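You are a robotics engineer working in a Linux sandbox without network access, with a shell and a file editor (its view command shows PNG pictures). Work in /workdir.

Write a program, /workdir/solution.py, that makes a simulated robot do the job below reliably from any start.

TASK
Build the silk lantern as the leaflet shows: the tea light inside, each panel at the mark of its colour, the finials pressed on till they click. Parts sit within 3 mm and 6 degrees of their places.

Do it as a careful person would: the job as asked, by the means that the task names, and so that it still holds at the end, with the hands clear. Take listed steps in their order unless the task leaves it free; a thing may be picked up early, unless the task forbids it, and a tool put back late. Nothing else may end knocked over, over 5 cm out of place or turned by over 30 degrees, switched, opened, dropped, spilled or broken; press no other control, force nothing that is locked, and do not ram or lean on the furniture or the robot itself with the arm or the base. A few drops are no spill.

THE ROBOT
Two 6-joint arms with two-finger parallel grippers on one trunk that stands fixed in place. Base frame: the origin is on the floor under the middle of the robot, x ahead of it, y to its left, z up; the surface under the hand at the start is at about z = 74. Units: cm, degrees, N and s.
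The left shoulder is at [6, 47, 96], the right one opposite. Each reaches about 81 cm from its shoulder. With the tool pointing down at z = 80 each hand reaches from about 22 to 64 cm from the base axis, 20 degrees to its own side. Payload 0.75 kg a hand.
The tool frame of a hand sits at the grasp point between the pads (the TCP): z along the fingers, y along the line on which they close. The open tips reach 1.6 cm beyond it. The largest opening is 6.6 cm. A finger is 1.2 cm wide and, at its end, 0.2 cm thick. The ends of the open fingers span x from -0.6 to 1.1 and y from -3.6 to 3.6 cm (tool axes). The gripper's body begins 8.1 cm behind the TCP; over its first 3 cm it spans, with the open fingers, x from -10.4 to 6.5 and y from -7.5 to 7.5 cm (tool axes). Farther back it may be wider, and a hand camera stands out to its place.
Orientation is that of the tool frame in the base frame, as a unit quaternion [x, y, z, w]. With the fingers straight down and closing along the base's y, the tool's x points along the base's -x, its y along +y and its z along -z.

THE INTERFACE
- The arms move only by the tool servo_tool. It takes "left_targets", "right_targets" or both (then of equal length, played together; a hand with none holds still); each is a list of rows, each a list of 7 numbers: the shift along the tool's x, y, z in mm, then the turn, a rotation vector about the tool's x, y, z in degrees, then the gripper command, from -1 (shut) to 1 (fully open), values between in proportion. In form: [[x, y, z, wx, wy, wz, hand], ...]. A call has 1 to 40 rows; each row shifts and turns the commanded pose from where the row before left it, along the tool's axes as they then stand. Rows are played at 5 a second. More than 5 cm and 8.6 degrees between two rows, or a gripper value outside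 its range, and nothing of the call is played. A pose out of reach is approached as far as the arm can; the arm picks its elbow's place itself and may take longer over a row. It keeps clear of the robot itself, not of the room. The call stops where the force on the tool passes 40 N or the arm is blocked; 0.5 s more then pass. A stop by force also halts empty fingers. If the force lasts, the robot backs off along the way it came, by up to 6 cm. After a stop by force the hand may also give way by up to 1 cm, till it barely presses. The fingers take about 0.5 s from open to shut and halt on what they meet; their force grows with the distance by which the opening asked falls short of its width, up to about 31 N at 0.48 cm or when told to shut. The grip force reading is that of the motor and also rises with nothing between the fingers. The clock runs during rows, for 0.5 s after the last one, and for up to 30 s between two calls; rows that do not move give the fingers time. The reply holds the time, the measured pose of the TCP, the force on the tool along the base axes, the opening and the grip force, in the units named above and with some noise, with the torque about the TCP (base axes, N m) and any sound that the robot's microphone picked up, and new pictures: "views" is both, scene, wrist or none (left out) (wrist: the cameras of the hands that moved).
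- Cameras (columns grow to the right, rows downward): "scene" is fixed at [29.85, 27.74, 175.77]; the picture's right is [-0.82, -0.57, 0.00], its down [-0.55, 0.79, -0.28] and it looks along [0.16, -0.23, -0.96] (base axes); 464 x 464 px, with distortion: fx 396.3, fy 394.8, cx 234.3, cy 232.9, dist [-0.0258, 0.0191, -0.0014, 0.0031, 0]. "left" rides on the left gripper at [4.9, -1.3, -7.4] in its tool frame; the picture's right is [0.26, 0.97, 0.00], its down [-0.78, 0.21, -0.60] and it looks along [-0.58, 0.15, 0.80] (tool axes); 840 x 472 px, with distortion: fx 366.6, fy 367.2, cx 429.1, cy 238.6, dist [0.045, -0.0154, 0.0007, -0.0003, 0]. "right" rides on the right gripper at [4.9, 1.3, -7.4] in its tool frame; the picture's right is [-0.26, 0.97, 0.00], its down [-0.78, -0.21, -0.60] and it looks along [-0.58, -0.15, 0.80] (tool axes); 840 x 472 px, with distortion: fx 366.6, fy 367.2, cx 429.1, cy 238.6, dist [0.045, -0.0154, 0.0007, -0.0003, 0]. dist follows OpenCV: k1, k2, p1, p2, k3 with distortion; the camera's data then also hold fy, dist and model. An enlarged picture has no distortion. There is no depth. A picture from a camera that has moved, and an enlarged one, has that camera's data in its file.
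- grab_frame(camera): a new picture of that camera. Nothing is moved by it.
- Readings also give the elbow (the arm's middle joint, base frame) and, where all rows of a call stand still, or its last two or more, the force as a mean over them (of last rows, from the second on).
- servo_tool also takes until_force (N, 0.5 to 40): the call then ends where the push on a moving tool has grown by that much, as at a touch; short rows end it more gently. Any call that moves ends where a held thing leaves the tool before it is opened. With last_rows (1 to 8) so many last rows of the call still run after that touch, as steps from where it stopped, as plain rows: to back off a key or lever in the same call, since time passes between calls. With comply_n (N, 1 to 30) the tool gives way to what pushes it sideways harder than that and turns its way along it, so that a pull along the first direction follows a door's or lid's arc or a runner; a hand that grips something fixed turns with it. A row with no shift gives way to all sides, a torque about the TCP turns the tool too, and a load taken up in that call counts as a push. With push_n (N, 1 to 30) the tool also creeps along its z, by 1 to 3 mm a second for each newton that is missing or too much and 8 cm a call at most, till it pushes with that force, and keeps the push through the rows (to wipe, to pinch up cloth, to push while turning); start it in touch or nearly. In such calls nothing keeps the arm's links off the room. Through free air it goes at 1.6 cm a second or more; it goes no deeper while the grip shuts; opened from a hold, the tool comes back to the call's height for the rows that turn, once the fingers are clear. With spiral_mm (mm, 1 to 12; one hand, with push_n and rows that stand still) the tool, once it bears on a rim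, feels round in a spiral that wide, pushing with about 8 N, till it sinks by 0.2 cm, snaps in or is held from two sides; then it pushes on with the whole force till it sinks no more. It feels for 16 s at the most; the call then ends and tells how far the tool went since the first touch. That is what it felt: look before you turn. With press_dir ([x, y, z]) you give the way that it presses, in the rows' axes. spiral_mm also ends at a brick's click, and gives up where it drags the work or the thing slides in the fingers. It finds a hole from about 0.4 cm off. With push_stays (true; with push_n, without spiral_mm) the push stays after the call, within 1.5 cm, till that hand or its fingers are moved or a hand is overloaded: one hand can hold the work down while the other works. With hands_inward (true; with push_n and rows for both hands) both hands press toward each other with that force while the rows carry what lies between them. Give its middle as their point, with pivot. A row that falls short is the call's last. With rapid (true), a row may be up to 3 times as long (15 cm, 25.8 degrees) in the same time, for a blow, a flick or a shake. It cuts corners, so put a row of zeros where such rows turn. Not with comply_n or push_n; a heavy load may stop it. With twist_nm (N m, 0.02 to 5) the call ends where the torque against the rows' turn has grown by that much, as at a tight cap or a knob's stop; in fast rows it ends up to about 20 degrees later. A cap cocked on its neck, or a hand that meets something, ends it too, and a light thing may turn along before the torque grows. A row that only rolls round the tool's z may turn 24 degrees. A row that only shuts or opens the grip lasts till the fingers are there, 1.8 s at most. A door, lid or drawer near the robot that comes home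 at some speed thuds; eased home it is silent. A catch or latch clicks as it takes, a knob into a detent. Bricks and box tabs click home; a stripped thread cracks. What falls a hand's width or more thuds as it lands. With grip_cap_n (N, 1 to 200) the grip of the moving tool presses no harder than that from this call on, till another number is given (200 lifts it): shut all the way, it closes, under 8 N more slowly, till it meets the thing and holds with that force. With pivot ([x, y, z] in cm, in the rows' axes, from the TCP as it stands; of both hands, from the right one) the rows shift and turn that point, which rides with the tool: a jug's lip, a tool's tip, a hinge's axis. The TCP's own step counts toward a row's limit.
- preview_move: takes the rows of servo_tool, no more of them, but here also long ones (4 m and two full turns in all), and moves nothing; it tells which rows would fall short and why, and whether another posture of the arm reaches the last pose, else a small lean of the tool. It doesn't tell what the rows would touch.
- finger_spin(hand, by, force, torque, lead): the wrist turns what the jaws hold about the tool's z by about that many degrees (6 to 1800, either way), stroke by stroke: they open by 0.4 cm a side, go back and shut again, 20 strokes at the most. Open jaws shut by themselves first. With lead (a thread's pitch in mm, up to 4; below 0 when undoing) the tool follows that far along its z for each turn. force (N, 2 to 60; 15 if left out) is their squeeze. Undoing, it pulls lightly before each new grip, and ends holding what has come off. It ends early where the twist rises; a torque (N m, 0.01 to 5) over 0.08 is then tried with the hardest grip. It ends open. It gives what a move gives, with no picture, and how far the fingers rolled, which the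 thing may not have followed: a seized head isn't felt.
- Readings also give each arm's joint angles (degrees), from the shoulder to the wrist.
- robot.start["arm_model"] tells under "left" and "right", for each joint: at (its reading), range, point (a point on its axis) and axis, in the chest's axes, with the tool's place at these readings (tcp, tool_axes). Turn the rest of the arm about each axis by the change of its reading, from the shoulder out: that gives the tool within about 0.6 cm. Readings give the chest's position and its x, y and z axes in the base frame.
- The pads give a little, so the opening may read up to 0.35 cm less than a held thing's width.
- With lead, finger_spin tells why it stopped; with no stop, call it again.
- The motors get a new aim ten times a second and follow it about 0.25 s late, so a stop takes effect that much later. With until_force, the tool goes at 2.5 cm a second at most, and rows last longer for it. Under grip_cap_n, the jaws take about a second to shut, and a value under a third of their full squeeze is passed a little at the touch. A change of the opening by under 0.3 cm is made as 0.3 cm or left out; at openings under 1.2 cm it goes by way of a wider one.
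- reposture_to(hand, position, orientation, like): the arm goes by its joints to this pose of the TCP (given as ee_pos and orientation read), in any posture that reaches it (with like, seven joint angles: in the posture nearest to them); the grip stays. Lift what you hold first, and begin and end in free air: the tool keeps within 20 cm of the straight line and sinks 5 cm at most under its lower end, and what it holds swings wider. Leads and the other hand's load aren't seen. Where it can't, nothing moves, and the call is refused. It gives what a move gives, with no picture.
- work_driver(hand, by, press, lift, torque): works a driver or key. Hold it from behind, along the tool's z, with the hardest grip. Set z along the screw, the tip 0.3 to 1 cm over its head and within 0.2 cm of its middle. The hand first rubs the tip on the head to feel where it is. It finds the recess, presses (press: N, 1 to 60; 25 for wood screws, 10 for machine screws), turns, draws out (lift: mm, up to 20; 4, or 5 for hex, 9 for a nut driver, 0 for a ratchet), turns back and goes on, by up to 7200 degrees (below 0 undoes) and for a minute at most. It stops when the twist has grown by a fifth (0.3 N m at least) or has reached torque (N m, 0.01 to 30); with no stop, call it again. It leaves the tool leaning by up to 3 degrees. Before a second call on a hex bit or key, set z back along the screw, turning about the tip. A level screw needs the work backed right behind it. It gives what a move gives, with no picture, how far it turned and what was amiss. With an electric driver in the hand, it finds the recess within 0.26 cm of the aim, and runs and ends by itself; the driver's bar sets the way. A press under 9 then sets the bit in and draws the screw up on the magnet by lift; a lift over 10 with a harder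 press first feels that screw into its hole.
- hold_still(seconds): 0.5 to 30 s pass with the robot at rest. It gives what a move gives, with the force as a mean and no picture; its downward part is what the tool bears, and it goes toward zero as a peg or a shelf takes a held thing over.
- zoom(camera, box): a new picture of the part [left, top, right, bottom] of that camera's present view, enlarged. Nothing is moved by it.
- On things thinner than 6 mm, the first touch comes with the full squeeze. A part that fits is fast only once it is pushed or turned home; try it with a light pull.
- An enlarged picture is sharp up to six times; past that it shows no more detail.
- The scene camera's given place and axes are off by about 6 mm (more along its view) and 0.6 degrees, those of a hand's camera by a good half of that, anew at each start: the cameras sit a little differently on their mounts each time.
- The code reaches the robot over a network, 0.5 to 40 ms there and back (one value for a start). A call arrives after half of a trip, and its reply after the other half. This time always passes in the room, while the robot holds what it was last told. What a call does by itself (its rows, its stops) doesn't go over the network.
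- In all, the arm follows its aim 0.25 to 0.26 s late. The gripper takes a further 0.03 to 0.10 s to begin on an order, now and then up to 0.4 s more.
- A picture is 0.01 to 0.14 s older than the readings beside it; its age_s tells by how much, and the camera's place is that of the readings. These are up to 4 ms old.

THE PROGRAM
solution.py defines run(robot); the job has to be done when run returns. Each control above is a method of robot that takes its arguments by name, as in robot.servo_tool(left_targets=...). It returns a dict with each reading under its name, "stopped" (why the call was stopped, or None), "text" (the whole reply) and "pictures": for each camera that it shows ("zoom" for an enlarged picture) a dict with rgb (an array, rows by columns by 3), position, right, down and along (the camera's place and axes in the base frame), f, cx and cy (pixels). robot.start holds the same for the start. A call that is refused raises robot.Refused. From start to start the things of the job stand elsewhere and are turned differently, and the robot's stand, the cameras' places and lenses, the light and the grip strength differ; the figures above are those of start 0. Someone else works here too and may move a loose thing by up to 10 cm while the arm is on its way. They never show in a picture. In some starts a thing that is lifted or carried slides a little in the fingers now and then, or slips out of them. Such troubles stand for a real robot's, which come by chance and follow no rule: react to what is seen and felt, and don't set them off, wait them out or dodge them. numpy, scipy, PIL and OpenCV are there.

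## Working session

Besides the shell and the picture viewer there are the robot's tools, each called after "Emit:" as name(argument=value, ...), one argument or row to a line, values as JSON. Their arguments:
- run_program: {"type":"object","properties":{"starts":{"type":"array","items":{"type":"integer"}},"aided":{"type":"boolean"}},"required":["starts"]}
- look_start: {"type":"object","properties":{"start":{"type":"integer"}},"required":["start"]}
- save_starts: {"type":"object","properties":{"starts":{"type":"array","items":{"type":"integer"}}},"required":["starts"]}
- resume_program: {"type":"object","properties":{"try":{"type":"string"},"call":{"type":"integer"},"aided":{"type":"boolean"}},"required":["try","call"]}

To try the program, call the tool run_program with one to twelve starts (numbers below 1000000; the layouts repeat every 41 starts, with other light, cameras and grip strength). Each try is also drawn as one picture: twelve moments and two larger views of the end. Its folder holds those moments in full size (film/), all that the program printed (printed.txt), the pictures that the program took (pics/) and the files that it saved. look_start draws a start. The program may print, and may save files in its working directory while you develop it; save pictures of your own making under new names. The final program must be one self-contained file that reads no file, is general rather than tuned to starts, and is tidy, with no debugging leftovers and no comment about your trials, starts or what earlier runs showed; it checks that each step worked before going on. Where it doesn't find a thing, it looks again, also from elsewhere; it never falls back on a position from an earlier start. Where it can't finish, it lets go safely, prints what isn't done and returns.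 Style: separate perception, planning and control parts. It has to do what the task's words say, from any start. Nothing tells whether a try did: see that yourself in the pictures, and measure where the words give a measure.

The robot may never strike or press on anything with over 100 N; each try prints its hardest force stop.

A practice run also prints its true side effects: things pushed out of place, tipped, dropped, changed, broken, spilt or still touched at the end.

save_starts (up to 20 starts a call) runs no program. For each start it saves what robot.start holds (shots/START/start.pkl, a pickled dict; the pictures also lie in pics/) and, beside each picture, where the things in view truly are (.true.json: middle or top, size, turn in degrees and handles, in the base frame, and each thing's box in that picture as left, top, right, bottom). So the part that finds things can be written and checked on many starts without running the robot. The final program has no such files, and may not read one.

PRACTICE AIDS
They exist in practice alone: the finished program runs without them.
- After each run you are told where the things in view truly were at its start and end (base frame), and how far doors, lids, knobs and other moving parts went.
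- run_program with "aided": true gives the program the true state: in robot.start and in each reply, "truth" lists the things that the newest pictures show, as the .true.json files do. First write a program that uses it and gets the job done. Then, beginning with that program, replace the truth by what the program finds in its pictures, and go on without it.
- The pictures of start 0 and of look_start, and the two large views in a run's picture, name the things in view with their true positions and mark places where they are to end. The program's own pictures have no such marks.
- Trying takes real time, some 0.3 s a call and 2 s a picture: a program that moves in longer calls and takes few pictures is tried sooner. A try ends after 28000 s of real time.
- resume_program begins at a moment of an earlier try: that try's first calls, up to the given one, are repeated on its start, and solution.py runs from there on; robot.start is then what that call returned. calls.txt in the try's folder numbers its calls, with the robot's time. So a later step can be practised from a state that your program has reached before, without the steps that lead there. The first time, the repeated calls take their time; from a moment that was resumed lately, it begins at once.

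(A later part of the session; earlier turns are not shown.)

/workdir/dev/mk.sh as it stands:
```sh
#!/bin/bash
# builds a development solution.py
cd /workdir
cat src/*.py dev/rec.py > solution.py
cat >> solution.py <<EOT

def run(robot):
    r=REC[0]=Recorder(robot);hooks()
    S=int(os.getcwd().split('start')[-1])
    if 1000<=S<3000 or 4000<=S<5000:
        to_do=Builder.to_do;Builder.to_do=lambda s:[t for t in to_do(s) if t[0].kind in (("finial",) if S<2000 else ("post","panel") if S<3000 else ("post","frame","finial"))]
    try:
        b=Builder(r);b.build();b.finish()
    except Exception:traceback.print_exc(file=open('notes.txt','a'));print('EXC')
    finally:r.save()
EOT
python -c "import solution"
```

Emit:
run_program(
  starts=[7040,7041,7042,7043,7044,7045,7046,7047,7048,7049,7050,7051],
)

```text
start 7040: the program ran to its end; ended at 1444 s after 947 calls; force stops 0; side effects: none; picture: runs/042_start7040/film.png
truly, at the start (base frame, cm): lantern base middle [47.0, 9.4, 80.3], turned -119.0 degrees; grooved post middle [44.5, -8.0, 79.5], turned -90.0 degrees; grooved post middle [51.0, -8.0, 79.5], turned -90.0 degrees; grooved post middle [44.5, -14.0, 79.5], turned -90.0 degrees; grooved post middle [51.0, -14.0, 79.5], turned -90.0 degrees; battery tea light middle [27.8, 39.5, 76.4], turned 167.0 degrees; red silk panel middle [41.2, 30.9, 79.3], turned -89.0 degrees; blue silk panel middle [52.2, 31.0, 79.3], turned -89.0 degrees; black silk panel middle [46.7, 31.0, 79.3], turned -89.0 degrees; yellow silk panel middle [35.7, 30.8, 79.3], turned -89.0 degrees; lantern top frame middle [33.2, -15.5, 76.4], turned -90.0 degrees; gold finial middle [42.7, -18.3, 75.8], turned -79.0 degrees; gold finial middle [47.7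, -21.2, 75.8], turned 140.0 degrees; gold finial middle [39.7, -28.9, 74.9], turned 21.0 degrees; gold finial middle [48.4, -24.8, 75.8], turned -91.0 degrees; post board middle [40.0, -15.5, 75.2], turned -90.0 degrees
truly, at the end (base frame, cm): lantern base middle [29.4, 4.1, 80.3], turned 175.0 degrees; grooved post middle [24.0, -0.5, 80.1], turned -95.0 degrees; grooved post middle [34.9, 8.6, 80.1], turned -95.0 degrees; grooved post middle [34.0, -1.3, 80.1], turned -5.0 degrees; battery tea light middle [29.4, 4.1, 77.1], turned 167.0 degrees; red silk panel middle [29.9, 9.1, 80.3], turned 174.0 degrees; yellow silk panel middle [34.4, 3.6, 80.3], turned 85.0 degrees; lantern top frame middle [29.4, 4.0, 85.3], turned 85.0 degrees; gold finial middle [34.8, 8.6, 86.8], turned -135.0 degrees; gold finial middle [34.0, -1.3, 86.8], turned 123.0 degrees; gold finial middle [24.0, -0.5, 86.8], turned -65.0 degrees; gold finial middle [24.9, 9.5, 86.8], turned 6.0 degrees; panel board middle [41.1, 30.9, 75.3], turned -89.0 degrees; post board middle [40.0, -15.6, 75.2], turned -90.0 degrees
Trouble: no clear way
The lantern is built.

start 7041: the program ran to its end; ended at 1367 s after 952 calls; force stops 0; side effects: none; picture: runs/042_start7041/film.png
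truly, at the start (base frame, cm): lantern base middle [45.3, -1.3, 80.3], turned 123.0 degrees; grooved post middle [49.5, -18.0, 79.5], turned -90.0 degrees; grooved post middle [56.0, -18.0, 79.5], turned -90.0 degrees; grooved post middle [49.5, -24.0, 79.5], turned -90.0 degrees; grooved post middle [56.0, -24.0, 79.5], turned -90.0 degrees; battery tea light middle [31.8, 36.3, 75.9], turned -91.0 degrees; red silk panel middle [46.4, 19.5, 79.3], turned -96.0 degrees; blue silk panel middle [57.3, 18.4, 79.3], turned -96.0 degrees; black silk panel middle [51.9, 18.9, 79.3], turned -96.0 degrees; yellow silk panel middle [40.9, 20.1, 79.3], turned -96.0 degrees; lantern top frame middle [38.2, -25.5, 76.4], turned -90.0 degrees; gold finial middle [50.4, -27.4, 75.8], turned -172.0 degrees; gold finial middle [58.5, -28.6, 75.8], turned -82.0 degrees; gold finial middle [50.0, -34.7, 75.8], turned 90.0 degrees; gold finial middle [60.1, -37.7, 75.0], turned -5.0 degrees; post board middle [45.0, -25.5, 75.2], turned -90.0 degrees
truly, at the end (base frame, cm): lantern base middle [34.1, -0.4, 80.3], turned 71.0 degrees; grooved post middle [31.1, 6.0, 80.1], turned -19.0 degrees; grooved post middle [40.5, 2.7, 80.2], turned -107.0 degrees; grooved post middle [37.2, -6.8, 80.1], turned 160.0 degrees; battery tea light middle [34.1, -0.3, 77.1], turned 43.0 degrees; red silk panel middle [38.9, -2.0, 80.3], turned -109.0 degrees; blue silk panel middle [35.8, 4.3, 80.3], turned -20.0 degrees; black silk panel middle [29.3, 1.3, 80.3], turned -110.0 degrees; yellow silk panel middle [32.4, -5.1, 80.3], turned 160.0 degrees; lantern top frame middle [34.1, -0.4, 85.3], turned -20.0 degrees; gold finial middle [31.0, 6.0, 86.8], turned -81.0 degrees; gold finial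 middle [37.2, -6.7, 86.8], turned -82.0 degrees; gold finial middle [40.5, 2.7, 86.8], turned 69.0 degrees; gold finial middle [27.7, -3.4, 86.8], turned 35.0 degrees; post board middle [44.9, -25.5, 75.2], turned -90.0 degrees; panel board middle [46.0, 19.6, 75.3], turned -96.0 degrees
The lantern is built.

start 7042: the program ran to its end; ended at 1672 s after 1157 calls; force stops 0; side effects: none; picture: runs/042_start7042/film.png
truly, at the start (base frame, cm): lantern base middle [47.5, 11.3, 80.3], turned 92.0 degrees; grooved post middle [47.2, -2.8, 79.5], turned -92.0 degrees; grooved post middle [53.7, -3.0, 79.5], turned -92.0 degrees; grooved post middle [47.0, -8.8, 79.5], turned -92.0 degrees; grooved post middle [53.5, -9.0, 79.5], turned -92.0 degrees; battery tea light middle [33.5, 31.9, 76.7], turned -20.0 degrees; red silk panel middle [46.8, 32.9, 79.3], turned -79.0 degrees; blue silk panel middle [57.6, 35.0, 79.3], turned -79.0 degrees; black silk panel middle [52.2, 33.9, 79.3], turned -79.0 degrees; yellow silk panel middle [41.4, 31.8, 79.3], turned -79.0 degrees; lantern top frame middle [35.6, -9.9, 76.4], turned -92.0 degrees; gold finial middle [47.3, -14.5, 75.8], turned 88.0 degrees; gold finial middle [53.1, -14.7, 75.8], turned 88.0 degrees; gold finial middle [47.7, -26.8, 75.0], turned -21.0 degrees; gold finial middle [54.8, -26.9, 75.0], turned 50.0 degrees; post board middle [42.4, -10.1, 75.2], turned -92.0 degrees
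truly, at the end (base frame, cm): lantern base middle [34.7, 10.5, 80.3], turned 76.0 degrees; grooved post middle [40.7, 14.2, 80.1], turned -101.0 degrees; grooved post middle [28.6, 6.8, 80.1], turned -14.0 degrees; grooved post middle [38.3, 4.5, 80.1], turned -14.0 degrees; battery tea light middle [34.7, 10.5, 77.1], turned 138.0 degrees; blue silk panel middle [35.8, 15.4, 80.3], turned -14.0 degrees; black silk panel middle [29.8, 11.6, 80.3], turned -104.0 degrees; yellow silk panel middle [33.5, 5.6, 80.3], turned 166.0 degrees; lantern top frame middle [34.6, 10.6, 85.3], turned 76.0 degrees; gold finial middle [31.0, 16.6, 86.8], turned -176.0 degrees; gold finial middle [28.6, 6.9, 86.8], turned 141.0 degrees; gold finial middle [40.7, 14.2, 86.8], turned -45.0 degrees; gold finial middle [38.4, 4.5, 86.8], turned 42.0 degrees; panel board middle [47.0, 32.9, 75.3], turned -79.0 degrees
The lantern is built.

start 7043: the program ran to its end; ended at 1763 s after 1194 calls; force stops 1, the hardest at 60 N; side effects: none; picture: runs/042_start7043/film.png
truly, at the start (base frame, cm): lantern base middle [37.9, 9.9, 80.3], turned 83.0 degrees; grooved post middle [47.7, -8.5, 79.5], turned -86.0 degrees; grooved post middle [54.2, -8.1, 79.5], turned -86.0 degrees; grooved post middle [48.1, -14.5, 79.5], turned -86.0 degrees; grooved post middle [54.6, -14.1, 79.5], turned -86.0 degrees; battery tea light middle [34.1, 25.2, 76.7], turned 5.0 degrees; red silk panel middle [46.0, 29.6, 79.3], turned -83.0 degrees; blue silk panel middle [57.0, 30.9, 79.3], turned -83.0 degrees; black silk panel middle [51.5, 30.3, 79.3], turned -83.0 degrees; yellow silk panel middle [40.6, 29.0, 79.3], turned -83.0 degrees; lantern top frame middle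 [37.0, -16.8, 76.4], turned -86.0 degrees; gold finial middle [49.0, -20.2, 75.8], turned 94.0 degrees; gold finial middle [54.8, -19.8, 75.8], turned 94.0 degrees; gold finial middle [49.4, -25.2, 75.8], turned 94.0 degrees; gold finial middle [59.7, -31.7, 75.0], turned 85.0 degrees; panel board middle [46.2, 29.7, 75.3], turned -83.0 degrees
truly, at the end (base frame, cm): lantern base middle [31.8, 4.3, 80.3], turned 102.0 degrees; grooved post middle [37.7, 0.4, 80.1], turned -80.0 degrees; grooved post middle [27.9, -1.6, 80.2], turned 11.0 degrees; grooved post middle [35.6, 10.2, 80.2], turned -77.0 degrees; grooved post middle [25.9, 8.1, 80.1], turned 11.0 degrees; battery tea light middle [31.9, 4.3, 77.1], turned 167.0 degrees; red silk panel middle [36.7, 5.3, 80.3], turned 102.0 degrees; blue silk panel middle [30.8, 9.1, 80.3], turned -168.0 degrees; black silk panel middle [26.9, 3.3, 80.3], turned -78.0 degrees; lantern top frame middle [31.8, 4.3, 85.3], turned -168.0 degrees; gold finial middle [37.7, 0.4, 86.8], turned 124.0 degrees; gold finial middle [25.9, 8.2, 86.8], turned 143.0 degrees; gold finial middle [35.7, 10.2, 86.8], turned 178.0 degrees; gold finial middle [27.9, -1.6, 86.8], turned 170.0 degrees; panel board middle [46.0, 29.7, 75.3], turned -83.0 degrees; post board middle [43.7, -16.4, 75.2], turned -86.0 degrees
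Trouble: the base is not where it was
The lantern is built.

start 7044: the program ran to its end; ended at 1755 s after 1185 calls; force stops 0; side effects: none; picture: runs/042_start7044/film.png
truly, at the start (base frame, cm): lantern base middle [48.1, -3.1, 80.3], turned -73.0 degrees; grooved post middle [53.3, -20.1, 79.5], turned -94.0 degrees; grooved post middle [59.8, -20.6, 79.5], turned -94.0 degrees; grooved post middle [52.9, -26.1, 79.5], turned -94.0 degrees; grooved post middle [59.4, -26.6, 79.5], turned -94.0 degrees; battery tea light middle [38.6, 15.8, 76.7], turned -152.0 degrees; red silk panel middle [51.0, 17.1, 79.3], turned -98.0 degrees; blue silk panel middle [61.9, 15.6, 79.3], turned -98.0 degrees; black silk panel middle [56.5, 16.4, 79.3], turned -98.0 degrees; yellow silk panel middle [45.6, 17.9, 79.3], turned -98.0 degrees; lantern top frame middle [41.5, -26.8, 76.4], turned -94.0 degrees; gold finial middle [53.9, -34.3, 75.8], turned -57.0 degrees; gold finial middle [60.4, -32.4, 75.8], turned -17.0 degrees; gold finial middle [46.2, -42.7, 75.0], turned -85.0 degrees; gold finial middle [61.4, -41.3, 74.9], turned -158.0 degrees; post board middle [48.3, -27.3, 75.2], turned -94.0 degrees
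truly, at the end (base frame, cm): lantern base middle [38.5, 1.0, 80.3], turned -87.0 degrees; grooved post middle [43.7, -3.8, 80.1], turned -87.0 degrees; grooved post middle [33.7, -4.3, 80.1], turned -87.0 degrees; grooved post middle [43.2, 6.2, 80.1], turned -86.0 degrees; battery tea light middle [38.5, 1.1, 77.1], turned -90.0 degrees; red silk panel middle [33.5, 0.7, 80.3], turned -88.0 degrees; blue silk panel middle [38.7, -4.1, 80.3], turned 3.0 degrees; black silk panel middle [43.5, 1.3, 80.3], turned -87.0 degrees; yellow silk panel middle [38.2, 6.0, 80.3], turned 3.0 degrees; lantern top frame middle [38.4, 1.0, 85.3], turned -177.0 degrees; gold finial middle [43.7, -3.7, 86.8], turned 26.0 degrees; gold finial middle [33.2, 5.8, 86.8], turned 54.0 degrees; gold finial middle [43.2, 6.3, 86.8], turned 30.0 degrees; gold finial middle [33.7, -4.2, 86.8], turned 15.0 degrees; post board middle [48.2, -27.3, 75.2], turned -94.0 degrees; panel board middle [51.3, 17.3, 75.3], turned -98.0 degrees
Trouble: the base is not where it was
The lantern is built.

start 7045: the program ran to its end; ended at 1530 s after 1032 calls; force stops 0; side effects: none; picture: runs/042_start7045/film.png
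truly, at the start (base frame, cm): lantern base middle [44.1, 1.9, 80.3], turned -174.0 degrees; grooved post middle [53.8, -19.5, 79.5], turned -86.0 degrees; grooved post middle [60.2, -19.1, 79.5], turned -86.0 degrees; grooved post middle [54.1, -25.5, 79.5], turned -86.0 degrees; grooved post middle [60.6, -25.1, 79.5], turned -86.0 degrees; battery tea light middle [35.2, 20.7, 76.4], turned -127.0 degrees; red silk panel middle [51.3, 25.9, 79.3], turned -100.0 degrees; blue silk panel middle [62.1, 24.1, 79.3], turned -100.0 degrees; black silk panel middle [56.7, 25.0, 79.3], turned -100.0 degrees; yellow silk panel middle [45.8, 26.8, 79.3], turned -100.0 degrees; lantern top frame middle [43.0, -27.7, 76.4], turned -86.0 degrees; gold finial middle [55.0, -31.2, 75.8], turned 94.0 degrees; gold finial middle [60.8, -30.8, 75.8], turned 94.0 degrees; gold finial middle [55.3, -36.2, 75.8], turned 94.0 degrees; gold finial middle [61.1, -35.8, 75.8], turned 94.0 degrees; panel board middle [51.4, 25.9, 75.3], turned -100.0 degrees
truly, at the end (base frame, cm): lantern base middle [38.0, 3.6, 80.3], turned -169.0 degrees; grooved post middle [32.2, 7.5, 80.1], turned -79.0 degrees; grooved post middle [34.1, -2.3, 80.2], turned -79.0 degrees; grooved post middle [41.9, 9.4, 80.2], turned -79.0 degrees; grooved post middle [43.9, -0.4, 80.1], turned 10.0 degrees; battery tea light middle [38.1, 3.6, 77.1], turned 56.0 degrees; red silk panel middle [37.0, 8.4, 80.3], turned 11.0 degrees; blue silk panel middle [33.1, 2.5, 80.3], turned -79.0 degrees; black silk panel middle [39.0, -1.3, 80.3], turned 11.0 degrees; yellow silk panel middle [42.9, 4.5, 80.3], turned -79.0 degrees; lantern top frame middle [38.0, 3.5, 85.3], turned -169.0 degrees; gold finial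 middle [42.0, 9.4, 86.8], turned -172.0 degrees; gold finial middle [32.2, 7.5, 86.8], turned 137.0 degrees; gold finial middle [43.9, -0.4, 86.8], turned 175.0 degrees; gold finial middle [34.1, -2.3, 86.8], turned 24.0 degrees; post board middle [49.7, -27.3, 75.2], turned -86.0 degrees
Trouble: the red panel is not where it was
The lantern is built.

start 7046: the program ran to its end; ended at 1381 s after 890 calls; force stops 0; side effects: none; picture: runs/042_start7046/film.png
truly, at the start (base frame, cm): lantern base middle [43.6, -1.9, 80.3], turned -168.0 degrees; grooved post middle [46.4, -21.8, 79.5], turned -96.0 degrees; grooved post middle [52.8, -22.4, 79.5], turned -96.0 degrees; grooved post middle [45.8, -27.7, 79.5], turned -96.0 degrees; grooved post middle [52.2, -28.4, 79.5], turned -96.0 degrees; battery tea light middle [29.2, 24.0, 76.7], turned -120.0 degrees; red silk panel middle [40.6, 19.5, 79.3], turned -86.0 degrees; blue silk panel middle [51.6, 20.3, 79.3], turned -86.0 degrees; black silk panel middle [46.1, 19.9, 79.3], turned -86.0 degrees; yellow silk panel middle [35.1, 19.1, 79.3], turned -86.0 degrees; lantern top frame middle [34.4, -28.1, 76.4], turned -96.0 degrees; gold finial middle [43.6, -34.5, 75.8], turned -28.0 degrees; gold finial middle [51.5, -34.0, 75.8], turned 84.0 degrees; gold finial middle [48.7, -43.3, 75.0], turned -155.0 degrees; gold finial middle [53.5, -38.9, 75.8], turned 170.0 degrees; panel board middle [40.7, 19.5, 75.3], turned -86.0 degrees
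truly, at the end (base frame, cm): lantern base middle [29.4, -2.2, 80.3], turned 149.0 degrees; grooved post middle [36.3, -0.5, 80.1], turned -31.0 degrees; grooved post middle [22.5, -3.8, 80.1], turned 149.0 degrees; grooved post middle [27.7, 4.7, 80.1], turned -121.0 degrees; grooved post middle [31.1, -9.0, 80.1], turned 150.0 degrees; battery tea light middle [29.4, -2.2, 77.1], turned 17.0 degrees; red silk panel middle [32.1, 2.1, 80.3], turned -32.0 degrees; blue silk panel middle [25.1, 0.5, 80.3], turned -121.0 degrees; black silk panel middle [26.8, -6.4, 80.3], turned -32.0 degrees; yellow silk panel middle [33.7, -4.8, 80.3], turned 59.0 degrees; lantern top frame middle [29.3, -2.2, 85.3], turned 149.0 degrees; gold finial middle [36.3, -0.5, 86.8], turned 131.0 degrees; gold finial middle [27.7, 4.7, 86.8], turned -152.0 degrees; gold finial middle [22.5, -3.9, 86.8], turned 65.0 degrees; gold finial middle [31.1, -9.0, 86.8], turned -7.0 degrees; post board middle [41.1, -28.8, 75.2], turned -96.0 degrees
The lantern is built.

start 7047: the program ran to its end; ended at 1566 s after 1053 calls; force stops 0; side effects: none; picture: runs/042_start7047/film.png
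truly, at the start (base frame, cm): lantern base middle [44.1, 11.5, 80.3], turned 4.0 degrees; grooved post middle [56.9, -6.3, 79.5], turned -94.0 degrees; grooved post middle [63.4, -6.8, 79.5], turned -94.0 degrees; grooved post middle [56.5, -12.3, 79.5], turned -94.0 degrees; grooved post middle [63.0, -12.8, 79.5], turned -94.0 degrees; battery tea light middle [40.2, 31.3, 76.7], turned 106.0 degrees; red silk panel middle [50.2, 30.5, 79.3], turned -83.0 degrees; blue silk panel middle [61.2, 31.8, 79.3], turned -83.0 degrees; black silk panel middle [55.7, 31.1, 79.3], turned -83.0 degrees; yellow silk panel middle [44.8, 29.8, 79.3], turned -83.0 degrees; lantern top frame middle [45.1, -12.9, 76.4], turned -94.0 degrees; gold finial middle [56.5, -18.0, 75.8], turned 86.0 degrees; gold finial middle [62.3, -18.5, 75.8], turned 86.0 degrees; gold finial middle [53.9, -27.9, 75.0], turned -42.0 degrees; gold finial middle [61.9, -23.4, 75.8], turned 86.0 degrees; panel board middle [50.4, 30.5, 75.3], turned -83.0 degrees
truly, at the end (base frame, cm): lantern base middle [38.2, 7.3, 80.3], turned -9.0 degrees; grooved post middle [34.1, 13.0, 80.1], turned -10.0 degrees; grooved post middle [32.5, 3.2, 80.2], turned -10.0 degrees; grooved post middle [44.0, 11.4, 80.2], turned 81.0 degrees; grooved post middle [42.4, 1.6, 80.1], turned -9.0 degrees; battery tea light middle [38.3, 7.4, 77.1], turned 179.0 degrees; red silk panel middle [37.5, 2.4, 80.3], turned -9.0 degrees; blue silk panel middle [43.2, 6.5, 80.3], turned -100.0 degrees; black silk panel middle [39.1, 12.2, 80.3], turned -9.0 degrees; yellow silk panel middle [33.3, 8.1, 80.3], turned 81.0 degrees; lantern top frame middle [38.3, 7.3, 85.3], turned -99.0 degrees; gold finial middle [34.1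, 13.0, 86.8], turned 86.0 degrees; gold finial middle [32.5, 3.2, 86.8], turned 134.0 degrees; gold finial middle [44.0, 11.5, 86.8], turned -62.0 degrees; gold finial middle [42.4, 1.6, 86.8], turned 119.0 degrees; panel board middle [50.2, 30.5, 75.3], turned -83.0 degrees
The lantern is built.

start 7048: the program ran to its end; ended at 1135 s after 715 calls; force stops 0; side effects: none; picture: runs/042_start7048/film.png
truly, at the start (base frame, cm): lantern base middle [57.1, -4.3, 80.3], turned -117.0 degrees; grooved post middle [57.2, -21.3, 79.5], turned -91.0 degrees; grooved post middle [63.7, -21.4, 79.5], turned -91.0 degrees; grooved post middle [57.1, -27.3, 79.5], turned -91.0 degrees; grooved post middle [63.6, -27.4, 79.5], turned -91.0 degrees; battery tea light middle [45.3, 23.3, 76.7], turned -11.0 degrees; red silk panel middle [55.9, 16.7, 79.3], turned -98.0 degrees; blue silk panel middle [66.8, 15.2, 79.3], turned -98.0 degrees; black silk panel middle [61.3, 16.0, 79.3], turned -98.0 degrees; yellow silk panel middle [50.4, 17.4, 79.3], turned -98.0 degrees; lantern top frame middle [45.8, -28.7, 76.4], turned -91.0 degrees; gold finial middle [57.5, -33.0, 75.8], turned 89.0 degrees; gold finial middle [63.3, -33.1, 75.8], turned 89.0 degrees; gold finial middle [61.9, -42.8, 75.0], turned 161.0 degrees; gold finial middle [69.9, -41.3, 75.0], turned 17.0 degrees; post board middle [52.6, -28.8, 75.2], turned -91.0 degrees
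truly, at the end (base frame, cm): lantern base middle [43.2, 0.5, 80.3], turned -105.0 degrees; grooved post middle [46.7, -5.6, 80.1], turned 164.0 degrees; grooved post middle [37.0, -3.0, 80.1], turned -15.0 degrees; grooved post middle [49.4, 3.9, 80.1], turned 165.0 degrees; grooved post middle [39.7, 6.6, 80.1], turned -106.0 degrees; battery tea light middle [43.2, 0.5, 77.1], turned 164.0 degrees; red silk panel middle [47.4, 17.9, 79.3], turned -97.0 degrees; blue silk panel middle [41.8, -4.3, 80.3], turned -15.0 degrees; black silk panel middle [52.8, 17.2, 79.3], turned -97.0 degrees; yellow silk panel middle [41.9, 18.6, 79.3], turned -97.0 degrees; lantern top frame middle [45.8, -28.7, 76.4], turned -91.0 degrees; gold finial middle [57.5, -33.0, 75.8], turned 89.0 degrees; gold finial middle [63.3, -33.1, 75.8], turned 89.0 degrees; gold finial middle [61.9, -42.8, 75.0], turned 161.0 degrees; gold finial middle [69.9, -41.3, 75.0], turned 17.0 degrees; post board middle [52.6, -28.8, 75.2], turned -91.0 degrees
Trouble: out of reach
Trouble: no way to bring a black panel to its place
Trouble: no way to bring a black panel to its place
Trouble: no way to bring a black panel to its place
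Trouble: no way to bring a black panel to its place
Trouble: no way to bring a black panel to its place
Trouble: no way to bring a black panel to its place
Trouble: no way to bring a black panel to its place
Trouble: no way to bring a black panel to its place
Trouble: no way to bring a black panel to its place
Trouble: no way to bring a black panel to its place
Trouble: no way to bring a black panel to its place
Trouble: no way to bring a black panel to its place
Trouble: no way to bring a black panel to its place
Trouble: no way to bring a black panel to its place
Not done: yellow panel (not in place), red panel (not in place), black panel (not in place), top frame (not in place), finial (not in place), finial (not in place), finial (not in place), finial (not in place)

start 7049: the program ran to its end; ended at 1874 s after 1309 calls; force stops 0; side effects: none; picture: runs/042_start7049/film.png
truly, at the start (base frame, cm): lantern base middle [54.2, 13.0, 80.3], turned -1.0 degrees; grooved post middle [54.8, -6.4, 79.5], turned -96.0 degrees; grooved post middle [61.3, -7.1, 79.5], turned -96.0 degrees; grooved post middle [54.2, -12.3, 79.5], turned -96.0 degrees; grooved post middle [60.7, -13.0, 79.5], turned -96.0 degrees; battery tea light middle [42.6, 39.0, 76.7], turned 102.0 degrees; red silk panel middle [51.6, 32.5, 79.3], turned -91.0 degrees; blue silk panel middle [62.6, 32.3, 79.3], turned -91.0 degrees; black silk panel middle [57.1, 32.4, 79.3], turned -91.0 degrees; yellow silk panel middle [46.1, 32.6, 79.3], turned -91.0 degrees; lantern top frame middle [42.8, -12.6, 76.4], turned -96.0 degrees; gold finial middle [54.1, -18.1, 75.8], turned 84.0 degrees; gold finial middle [59.8, -18.7, 75.8], turned 84.0 degrees; gold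 finial middle [56.3, -28.1, 75.0], turned -123.0 degrees; gold finial middle [65.1, -28.4, 75.0], turned 10.0 degrees; panel board middle [51.7, 32.5, 75.3], turned -91.0 degrees
truly, at the end (base frame, cm): lantern base middle [38.2, 8.5, 80.3], turned -3.0 degrees; grooved post middle [42.9, 3.3, 80.1], turned -93.0 degrees; grooved post middle [32.9, 3.7, 80.1], turned -2.0 degrees; grooved post middle [43.4, 13.3, 80.1], turned 87.0 degrees; grooved post middle [33.4, 13.8, 80.1], turned -2.0 degrees; battery tea light middle [38.2, 8.6, 77.1], turned -73.0 degrees; red silk panel middle [37.9, 3.5, 80.3], turned -2.0 degrees; blue silk panel middle [43.1, 8.3, 80.3], turned -93.0 degrees; black silk panel middle [38.4, 13.5, 80.3], turned -3.0 degrees; lantern top frame middle [38.1, 8.5, 85.3], turned -93.0 degrees; gold finial middle [43.4, 13.2, 86.8], turned 162.0 degrees; gold finial middle [42.9, 3.3, 86.8], turned 111.0 degrees; gold finial middle [33.4, 13.7, 86.8], turned -134.0 degrees; gold finial middle [32.9, 3.8, 86.8], turned 55.0 degrees; panel board middle [51.5, 32.5, 75.3], turned -91.0 degrees
The lantern is built.

start 7050: the program ran to its end; ended at 1653 s after 1159 calls; force stops 0; side effects: none; picture: runs/042_start7050/film.png
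truly, at the start (base frame, cm): lantern base middle [57.3, 10.7, 80.3], turned 84.0 degrees; grooved post middle [52.9, -8.5, 79.5], turned -96.0 degrees; grooved post middle [59.3, -9.1, 79.5], turned -96.0 degrees; grooved post middle [52.3, -14.4, 79.5], turned -96.0 degrees; grooved post middle [58.7, -15.1, 79.5], turned -96.0 degrees; battery tea light middle [36.8, 34.2, 76.7], turned 85.0 degrees; red silk panel middle [50.8, 29.8, 79.3], turned -85.0 degrees; blue silk panel middle [61.8, 30.7, 79.3], turned -85.0 degrees; black silk panel middle [56.3, 30.2, 79.3], turned -85.0 degrees; yellow silk panel middle [45.4, 29.3, 79.3], turned -85.0 degrees; lantern top frame middle [40.9, -14.8, 76.4], turned -96.0 degrees; gold finial middle [52.2, -20.2, 75.8], turned 84.0 degrees; gold finial middle [59.5, -21.3, 75.8], turned 102.0 degrees; gold finial middle [50.9, -26.9, 75.8], turned 174.0 degrees; gold finial middle [65.3, -26.0, 75.0], turned 30.0 degrees; panel board middle [51.0, 29.8, 75.3], turned -85.0 degrees
truly, at the end (base frame, cm): lantern base middle [41.1, 9.0, 80.3], turned 128.0 degrees; grooved post middle [48.1, 8.2, 80.1], turned -51.0 degrees; grooved post middle [40.3, 1.9, 80.2], turned -51.0 degrees; grooved post middle [41.9, 16.1, 80.2], turned 130.0 degrees; grooved post middle [34.0, 9.8, 80.1], turned -51.0 degrees; battery tea light middle [41.1, 9.0, 77.1], turned 154.0 degrees; red silk panel middle [44.9, 12.1, 80.3], turned -52.0 degrees; blue silk panel middle [37.9, 12.9, 80.3], turned -142.0 degrees; black silk panel middle [37.1, 5.9, 80.3], turned -51.0 degrees; yellow silk panel middle [44.3, 5.1, 80.3], turned 39.0 degrees; lantern top frame middle [41.0, 9.0, 85.3], turned -142.0 degrees; gold finial middle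 [48.1, 8.2, 86.8], turned 30.0 degrees; gold finial middle [34.0, 9.8, 86.8], turned 138.0 degrees; gold finial middle [41.9, 16.0, 86.8], turned -22.0 degrees; gold finial middle [40.3, 2.0, 86.8], turned 69.0 degrees; panel board middle [51.0, 29.8, 75.3], turned -85.0 degrees
Trouble: the arm met something on its way
The lantern is built.

start 7051: the program ran to its end; ended at 1580 s after 1094 calls; force stops 0; side effects: none; picture: runs/042_start7051/film.png
truly, at the start (base frame, cm): lantern base middle [55.5, -3.2, 80.3], turned -2.0 degrees; grooved post middle [52.2, -17.3, 79.5], turned -92.0 degrees; grooved post middle [58.7, -17.6, 79.5], turned -92.0 degrees; grooved post middle [52.0, -23.3, 79.5], turned -92.0 degrees; grooved post middle [58.4, -23.6, 79.5], turned -92.0 degrees; battery tea light middle [35.8, 17.9, 76.4], turned -3.0 degrees; red silk panel middle [50.8, 20.0, 79.3], turned -76.0 degrees; blue silk panel middle [61.5, 22.6, 79.3], turned -76.0 degrees; black silk panel middle [56.1, 21.3, 79.3], turned -76.0 degrees; yellow silk panel middle [45.5, 18.6, 79.3], turned -76.0 degrees; lantern top frame middle [40.6, -24.3, 76.4], turned -92.0 degrees; gold finial middle [52.1, -26.9, 75.8], turned -116.0 degrees; gold finial middle [59.3, -32.0, 75.8], turned -79.0 degrees; gold finial middle [54.1, -35.9, 75.8], turned -108.0 degrees; gold finial middle [60.5, -36.0, 75.8], turned -155.0 degrees; panel board middle [50.9, 20.0, 75.3], turned -76.0 degrees
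truly, at the end (base frame, cm): lantern base middle [39.2, 0.0, 80.3], turned -11.0 degrees; grooved post middle [35.3, 5.9, 80.2], turned -101.0 degrees; grooved post middle [33.3, -3.9, 80.1], turned -101.0 degrees; grooved post middle [45.1, 4.0, 80.1], turned -101.0 degrees; battery tea light middle [39.2, 0.0, 77.1], turned 168.0 degrees; red silk panel middle [38.3, -4.9, 80.3], turned -11.0 degrees; blue silk panel middle [44.2, -0.9, 80.3], turned -101.0 degrees; black silk panel middle [40.2, 4.9, 80.3], turned -11.0 degrees; yellow silk panel middle [34.3, 1.0, 80.3], turned -101.0 degrees; lantern top frame middle [39.3, 0.0, 85.3], turned 169.0 degrees; gold finial middle [35.3, 5.9, 86.8], turned -15.0 degrees; gold finial middle [43.2, -5.9, 86.8], turned -58.0 degrees; gold finial middle [45.1, 3.9, 86.8], turned -17.0 degrees; gold finial middle [33.4, -4.0, 86.8], turned -98.0 degrees; post board middle [47.4, -24.6, 75.2], turned -92.0 degrees; panel board middle [50.9, 20.0, 75.3], turned -76.0 degrees
Trouble: the base is not where it was
The lantern is built.
```

View /workdir/runs/042_start7048/film.png

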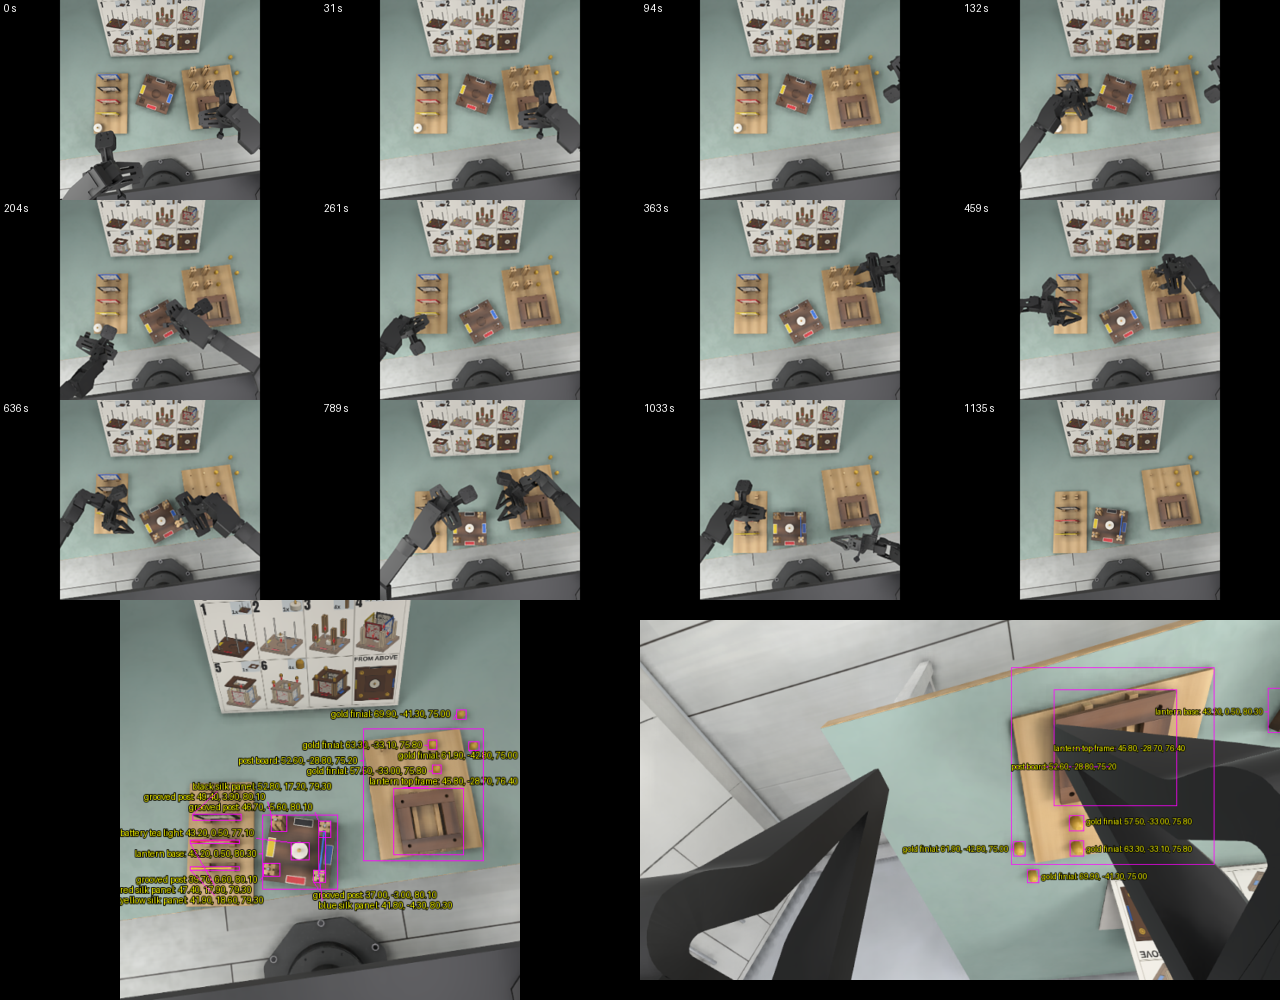

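```bash
cd /workdir; ls runs/042_start7048 runs/042_start7043; ls runs/042_start7048/pics | wc -l; tail -5 runs/042_start7048/calls.txt; grep -v "servo_tool" runs/042_start7043/calls.txt | head -20;  grep -v "servo_tool" runs/042_start7050/calls.txt | head; cat runs/042_start7043/pics/$(ls runs/042_start7043/pics | grep json | tail -1); sed -n 255,275p src/f_planning.py
```

```text
runs/042_start7043:
calls.txt
film
film.png
pics
printed.txt
solution.py

runs/042_start7048:
calls.txt
film
film.png
pics
printed.txt
solution.py
274
711 1120.8 s servo_tool
712 1121.9 s servo_tool
713 1123.5 s servo_tool
714 1129.1 s servo_tool
715 1134.5 s servo_tool
1 1.4 s reposture_to
2 2.1 s reposture_to
58 155.5 s reposture_to
1 1.4 s reposture_to
2 2.1 s reposture_to
419 663.0 s reposture_to
{"position": [44.88, -20.16, 84.18], "right": [0.7927, 0.6015, 0.0996], "down": [0.2854, -0.5104, 0.8112], "along": [0.5387, -0.6146, -0.5763], "f": 366.6, "cx": 429.1, "cy": 238.6, "fy": 367.2, "dist": [0.045, -0.0154, 0.0007, -0.0003, 0], "model": "radial", "age_s": 0.051}                                 for boxes, pose in [(scene.base.shape.boxes, np.eye(4)), *solids]])
            self.blocked[thing.kind] = np.where(
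                [[self.hand_fits(lantern, tool, HANDLING[thing.kind].opening, self.headroom(thing)) for tool in tools]
                 for tools in raised(shifted(seat, 60 * EX), TABLE) @ holds], 0, np.inf)
        return self.blocked[thing.kind]

    def awkwardness(self, bases, jobs):
        """For poses of the base, what it would cost to do some jobs: a part, its seat and a weight each."""
        total, limbs = np.zeros(len(bases)), self.scene.limbs.values()
        for thing, seat, weight in jobs:
            handling, symmetries = HANDLING[thing.kind], thing.shape.symmetries
            grasps, handicaps = map(np.array, zip(*handling.grasps))
            holds = symmetries[::2 if thing.shape.round else 1, None] @ grasps
            picks = np.array([self.effort(limb, thing.pose() @ holds, handling.lift).min(axis=0) for limb in limbs])
            if thing.kind != "panel":
                picks = np.minimum(picks, picks.min(axis=1, keepdims=True) + self.RELAY)
            if thing.kind not in ("panel", "frame"):
                picks = np.minimum(picks, picks.min() + 1.5 * self.RELAY)
            goals, extras = bases @ seat, self.blocked_holds(thing, holds) + handicaps
            tools = goals[:, None, None] @ holds
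            puts = np.array([np.min(self.effort(limb, tools, self.headroom(thing)) + extras, axis=1) for limb in limbs])
```

```bash
cd /workdir && bash dev/mk.sh; sed -n 50,62p runs/042_start7043/calls.txt; ls runs/042_start7043/pics | head -70 | grep png | tr '\n' ' '; sed -n 412,422p runs/042_start7050/calls.txt; cat dev/ps.sh; cat dev/plansim.py
```

```text
50 141.8 s servo_tool
51 143.1 s servo_tool
52 144.0 s servo_tool
53 146.2 s servo_tool
54 147.7 s servo_tool
55 148.5 s servo_tool
56 149.9 s servo_tool
57 154.8 s servo_tool
58 155.5 s reposture_to
59 156.5 s servo_tool
60 164.9 s servo_tool
61 165.7 s servo_tool
62 166.7 s servo_tool
000_left.png 000_right.png 000_scene.png 006_left.png 009_left.png 013_left.png 017_left.png 023_right.png 026_right.png 030_right.png 034_right.png 038_right.png 042_right.png 046_left.png 050_left.png 054_left.png 057_left.png 069_left.png 077_left.png 081_left.png 084_left.png 087_left.png 097_left.png 1004_left.png 1005_right.png 1007_left.png 1008_right.png 1025_left.png 1026_right.png 102_right.png 1032_left.png 1033_right.png 1036_left.png 1037_right.png 1057_left.png 412 636.7 s servo_tool
413 637.8 s servo_tool
414 639.5 s servo_tool
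415 640.8 s servo_tool
416 649.7 s servo_tool
417 656.6 s servo_tool
418 662.2 s servo_tool
419 663.0 s reposture_to
420 664.1 s servo_tool
421 669.6 s servo_tool
422 677.2 s servo_tool
#!/bin/bash
# ps.sh args... : splits the arguments over two processes
cd /workdir; export OMP_NUM_THREADS=1 OPENBLAS_NUM_THREADS=1
printf '%s\n' "$@" | xargs -P 2 -n 1 python dev/plansim.py 2>&1
"""Offline run of the planner: exact motion, perfect sight. usage: plansim.py run[:seed] ..."""
exec(open('/workdir/dev/dv.py').read())
import glob,traceback
def first_state(run):
    b=last_state(run,0);fresh=Planner(b.scene,b.eyes)
    for k,v in vars(fresh).items():
        if not hasattr(b.planner,k):setattr(b.planner,k,v)
    for t in b.scene.things:
        if not hasattr(t,"origin"):t.origin=None
        if not hasattr(t,"seat"):t.seat=None
        if not hasattr(t,'presses'):t.presses=0;t.clicked=False
    if not hasattr(b,'rack_moves'):b.rack_moves=0
    b.scene.clicked=False
    if not hasattr(b.scene,'rails'):
        p=max((b.scene.frame.pose()@q for q in QUARTERS),key=lambda p:p[0,0]);b.scene.rails=[flat_pose(*p[:2,3],76,yaw_of(p))]
    return b
LOG=[];truth_of=lambda n:[]
def follow(s,path,carry_on=False,**o):
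    s.limb.assume(np.array(path[-1]));s.command=s.limb.joints;return True
def play(s,commands,**o):
    s.limb.assume(np.array(commands[-1]));s.command=s.limb.joints;return {'stopped':None}
def grip(s,opening,**o):s.limb.gap=opening or getattr(s,'width',0)
Arm.follow,Arm.play,Arm.grip=follow,play,grip;Arm.synchronise=lambda s:None
Arm.reach=lambda s,goal:s.glide(goal);Arm.stroke=lambda s,d,**o:0
def press(s,*a):s.scene.clicked=RNG.random()<.6
Arm.press=press
Builder.look=lambda s,*a:None;Builder.search=lambda s,*a:None;Builder.inspect=lambda s:None
def study(s,t):t.studied=True
Builder.study=study
seize=Builder.seize
def seize2(s,thing,leg):
    s.arms[leg.limb].width=HANDLING[thing.kind].width;seize(s,thing,leg);s.arms[leg.limb].width=0
Builder.seize=seize2
def insert(s,thing,limbs,seat,by_feel):
    arm=s.arms[limbs[-1]];s.scene.clicked=False;arm.hover(thing,s.mouth(thing,seat),1.3);arm.glide(s.scene.base.pose()@seat@inverse(thing.local))
    if thing.kind=='finial':arm.press()
    if len(limbs)<2 and thing.kind!='light':LOG.append('unwatched')
    return True
Builder.insert=insert
def footprint(b,pose,half=7.4):
    p=carry(inverse(pose),table_grid(b.eyes.CELL));return (np.abs(p[...,:2]).max(-1)<half)
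slide=Builder.slide_base
def slide2(s,leg,moves):
    free(s);slide(s,leg,moves);base=s.scene.base
    base.local=nudged(base.local,RNG.normal(size=6)*(.4,.4,0,0,0,4*DEG))
Builder.slide_base=slide2
def free(b):b.bare|=footprint(b,b.scene.base.pose(),9)&b.table
def note(s,*w):
    if w[0]=='PLAN':LOG.append('%s%s%+.0f:%.0f%s'%(w[1].split()[-1][:3],w[3][0].upper(),w[5],w[8],'' if w[7] is not None else '*'))
    elif w[0]=='slide':LOG.append('SLIDE(%.0f,%.0f,%.0f)'%(*w[2],w[3]))
    elif w[0]=='DRAW':LOG.append('DRAW')
    elif w[0]=='TROUBLE':LOG.append('!!'+str(w[1]))
Builder.note=note
def simulate(run,seed):
    global RNG;RNG=np.random.default_rng(seed);b=first_state(run);sc=b.scene;LOG.clear()
    if not all(t.known for t in sc.things):return print(run,'not all known')
    b.bare=b.eyes.bare_table();b.eyes.bare_table=lambda:b.bare.copy()
    pts=np.argwhere(cv2.erode(b.bare,np.ones((3,3),np.uint8)))[:,::-1].astype(np.int32);b.table=np.zeros_like(b.bare);cv2.fillConvexPoly(b.table,cv2.convexHull(pts),1);b.table=b.table>0
    b.eyes.marks=np.eye(4)[RNG.permutation(4)]*9 if seed or not b.eyes.mark_colours() else b.eyes.marks
    if seed:
        room=b.planner.room_on_table(sc.base)[1];off=~b.table
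        for _ in range(300):
            a=RNG.uniform(0,6.28);p=nudged(sc.base.pose(),np.r_[RNG.uniform(4,10)*np.array([np.cos(a),np.sin(a)]),0,0,0,0]);f=footprint(b,p)
            if ((room>0)|off)[f].all() and off[f].mean()<.35:free(b);sc.base.local=p;break
    start=sc.base.centre();t=time.time()
    try:b.build()
    except Exception:LOG.append(traceback.format_exc())
    print('OK  ' if not b.to_do() else 'FAIL',run,int(run.split('start')[-1])%41,seed,'base %.0f,%.0f'%tuple(start[:2]),'%.0fs'%(time.time()-t),' '.join(LOG),flush=True)
    return b
print_=print
def print(*a,**k):
    if not str(a[0]).startswith('Trouble'):print_(*a,**k)
if __name__=='__main__':
    for a in sys.argv[1:]:
        run,_,seeds=a.partition(':')
        for seed in (seeds or '0').split(','):simulate(run,int(seed))
```

Emit:
run_program(
  starts=[7048,7043,7050],
  aided=true,
)

```text
start 7048: the program ran to its end; ended at 1205 s after 643 calls; force stops 0; side effects: none; picture: runs/043_start7048/film.png
truly, at the start (base frame, cm): lantern base middle [57.1, -4.3, 80.3], turned -117.0 degrees; grooved post middle [57.2, -21.3, 79.5], turned -91.0 degrees; grooved post middle [63.7, -21.4, 79.5], turned -91.0 degrees; grooved post middle [57.1, -27.3, 79.5], turned -91.0 degrees; grooved post middle [63.6, -27.4, 79.5], turned -91.0 degrees; battery tea light middle [45.3, 23.3, 76.7], turned -11.0 degrees; red silk panel middle [55.9, 16.7, 79.3], turned -98.0 degrees; blue silk panel middle [66.8, 15.2, 79.3], turned -98.0 degrees; black silk panel middle [61.3, 16.0, 79.3], turned -98.0 degrees; yellow silk panel middle [50.4, 17.4, 79.3], turned -98.0 degrees; lantern top frame middle [45.8, -28.7, 76.4], turned -91.0 degrees; gold finial middle [57.5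, -33.0, 75.8], turned 89.0 degrees; gold finial middle [63.3, -33.1, 75.8], turned 89.0 degrees; gold finial middle [61.9, -42.8, 75.0], turned 161.0 degrees; gold finial middle [69.9, -41.3, 75.0], turned 17.0 degrees; post board middle [52.6, -28.8, 75.2], turned -91.0 degrees
truly, at the end (base frame, cm): lantern base middle [45.6, 0.8, 80.3], turned -97.0 degrees; grooved post middle [50.0, -4.7, 80.1], turned 173.0 degrees; grooved post middle [40.0, -3.6, 80.1], turned -7.0 degrees; grooved post middle [51.1, 5.1, 80.1], turned 174.0 degrees; grooved post middle [41.2, 6.3, 80.1], turned -7.0 degrees; battery tea light middle [45.6, 0.8, 77.1], turned -100.0 degrees; red silk panel middle [47.4, 18.0, 79.3], turned -96.0 degrees; blue silk panel middle [44.9, -4.1, 80.3], turned -7.0 degrees; black silk panel middle [53.1, 17.1, 79.3], turned -96.0 degrees; yellow silk panel middle [41.9, 18.6, 79.3], turned -96.0 degrees; lantern top frame middle [45.8, -28.7, 76.4], turned -91.0 degrees; gold finial middle [57.5, -33.0, 75.8], turned 89.0 degrees; gold finial middle [63.3, -33.1, 75.8], turned 89.0 degrees; gold finial middle [61.9, -42.8, 75.0], turned 161.0 degrees; gold finial middle [69.9, -41.3, 75.0], turned 17.0 degrees; post board middle [52.6, -28.8, 75.2], turned -91.0 degrees
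Trouble: no way to bring a tea light to its place
Trouble: no way to bring a tea light to its place
Trouble: no way to bring a tea light to its place
Trouble: no way to bring a tea light to its place
Trouble: no way to bring a tea light to its place
Trouble: no way to bring a tea light to its place
Trouble: no way to bring a tea light to its place
Trouble: no way to bring a tea light to its place
Trouble: no way to bring a tea light to its place
Trouble: no way to bring a tea light to its place
Trouble: no way to bring a tea light to its place
Trouble: no way to bring a tea light to its place
Trouble: no way to bring a tea light to its place
Trouble: no way to bring a tea light to its place
Trouble: no way to bring a blue panel to its place
Trouble: no way to bring a blue panel to its place
Trouble: out of reach
Trouble: no way to bring a black panel to its place
Trouble: no way to bring a black panel to its place
Trouble: no way to bring a black panel to its place
Trouble: no way to bring a black panel to its place
Trouble: no way to bring a black panel to its place
Trouble: no way to bring a black panel to its place
Trouble: no way to bring a black panel to its place
Trouble: no way to bring a black panel to its place
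Trouble: no way to bring a black panel to its place
Trouble: no way to bring a black panel to its place
Trouble: no way to bring a black panel to its place
Trouble: no way to bring a black panel to its place
Trouble: no way to bring a black panel to its place
Trouble: no way to bring a black panel to its place
Not done: yellow panel (not in place), red panel (not in place), black panel (not in place), top frame (not in place), finial (not in place), finial (not in place), finial (not in place), finial (not in place)
calls 643 pictures 132 t 1204.6 real 1380 s, in calls 1252 s

start 7043: the program ran to its end; ended at 1583 s after 1101 calls; force stops 0; side effects: none; picture: runs/043_start7043/film.png
truly, at the start (base frame, cm): lantern base middle [37.9, 9.9, 80.3], turned 83.0 degrees; grooved post middle [47.7, -8.5, 79.5], turned -86.0 degrees; grooved post middle [54.2, -8.1, 79.5], turned -86.0 degrees; grooved post middle [48.1, -14.5, 79.5], turned -86.0 degrees; grooved post middle [54.6, -14.1, 79.5], turned -86.0 degrees; battery tea light middle [34.1, 25.2, 76.7], turned 5.0 degrees; red silk panel middle [46.0, 29.6, 79.3], turned -83.0 degrees; blue silk panel middle [57.0, 30.9, 79.3], turned -83.0 degrees; black silk panel middle [51.5, 30.3, 79.3], turned -83.0 degrees; yellow silk panel middle [40.6, 29.0, 79.3], turned -83.0 degrees; lantern top frame middle [37.0, -16.8, 76.4], turned -86.0 degrees; gold finial middle [49.0, -20.2, 75.8], turned 94.0 degrees; gold finial middle [54.8, -19.8, 75.8], turned 94.0 degrees; gold finial middle [49.4, -25.2, 75.8], turned 94.0 degrees; gold finial middle [59.7, -31.7, 75.0], turned 85.0 degrees; panel board middle [46.2, 29.7, 75.3], turned -83.0 degrees
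truly, at the end (base frame, cm): lantern base middle [32.8, 5.2, 80.3], turned 97.0 degrees; grooved post middle [38.4, 0.9, 80.1], turned -82.0 degrees; grooved post middle [28.5, -0.4, 80.2], turned -83.0 degrees; grooved post middle [37.1, 10.9, 80.2], turned -83.0 degrees; grooved post middle [27.2, 9.5, 80.1], turned 8.0 degrees; battery tea light middle [32.8, 5.3, 77.1], turned -90.0 degrees; red silk panel middle [37.7, 5.8, 80.3], turned 97.0 degrees; blue silk panel middle [32.1, 10.2, 80.3], turned 7.0 degrees; black silk panel middle [27.8, 4.6, 80.3], turned -83.0 degrees; lantern top frame middle [32.8, 5.2, 85.3], turned -173.0 degrees; gold finial middle [37.1, 10.8, 86.8], turned 178.0 degrees; gold finial middle [27.2, 9.6, 86.8], turned 136.0 degrees; gold finial middle [38.4, 0.9, 86.8], turned 165.0 degrees; gold finial middle [28.5, -0.4, 86.8], turned 165.0 degrees; panel board middle [46.2, 29.7, 75.3], turned -83.0 degrees; post board middle [43.8, -16.4, 75.2], turned -86.0 degrees
The lantern is built.
calls 1101 pictures 222 t 1582.9 real 2194 s, in calls 2014 s

start 7050: the program ran to its end; ended at 1488 s after 1038 calls; force stops 0; side effects: none; picture: runs/043_start7050/film.png
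truly, at the start (base frame, cm): lantern base middle [57.3, 10.7, 80.3], turned 84.0 degrees; grooved post middle [52.9, -8.5, 79.5], turned -96.0 degrees; grooved post middle [59.3, -9.1, 79.5], turned -96.0 degrees; grooved post middle [52.3, -14.4, 79.5], turned -96.0 degrees; grooved post middle [58.7, -15.1, 79.5], turned -96.0 degrees; battery tea light middle [36.8, 34.2, 76.7], turned 85.0 degrees; red silk panel middle [50.8, 29.8, 79.3], turned -85.0 degrees; blue silk panel middle [61.8, 30.7, 79.3], turned -85.0 degrees; black silk panel middle [56.3, 30.2, 79.3], turned -85.0 degrees; yellow silk panel middle [45.4, 29.3, 79.3], turned -85.0 degrees; lantern top frame middle [40.9, -14.8, 76.4], turned -96.0 degrees; gold finial middle [52.2, -20.2, 75.8], turned 84.0 degrees; gold finial middle [59.5, -21.3, 75.8], turned 102.0 degrees; gold finial middle [50.9, -26.9, 75.8], turned 174.0 degrees; gold finial middle [65.3, -26.0, 75.0], turned 30.0 degrees; panel board middle [51.0, 29.8, 75.3], turned -85.0 degrees
truly, at the end (base frame, cm): lantern base middle [39.1, 6.3, 80.3], turned -15.0 degrees; grooved post middle [42.6, 0.1, 80.1], turned -105.0 degrees; grooved post middle [32.9, 2.8, 80.2], turned -106.0 degrees; grooved post middle [45.3, 9.8, 80.1], turned -105.0 degrees; grooved post middle [35.7, 12.4, 80.1], turned -16.0 degrees; battery tea light middle [39.1, 6.3, 77.1], turned -156.0 degrees; red silk panel middle [37.7, 1.4, 80.3], turned -16.0 degrees; black silk panel middle [40.4, 11.1, 80.3], turned -16.0 degrees; yellow silk panel middle [34.3, 7.6, 80.3], turned -106.0 degrees; lantern top frame middle [39.1, 6.3, 85.3], turned 164.0 degrees; gold finial middle [35.6, 12.4, 86.8], turned 171.0 degrees; gold finial middle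 [42.6, 0.1, 86.8], turned 115.0 degrees; gold finial middle [45.3, 9.8, 86.8], turned -94.0 degrees; gold finial middle [33.0, 2.8, 86.8], turned 53.0 degrees; panel board middle [50.8, 29.8, 75.3], turned -85.0 degrees; post board middle [47.7, -15.5, 75.2], turned -96.0 degrees
The lantern is built.
calls 1038 pictures 215 t 1488.2 real 2059 s, in calls 1901 s
```

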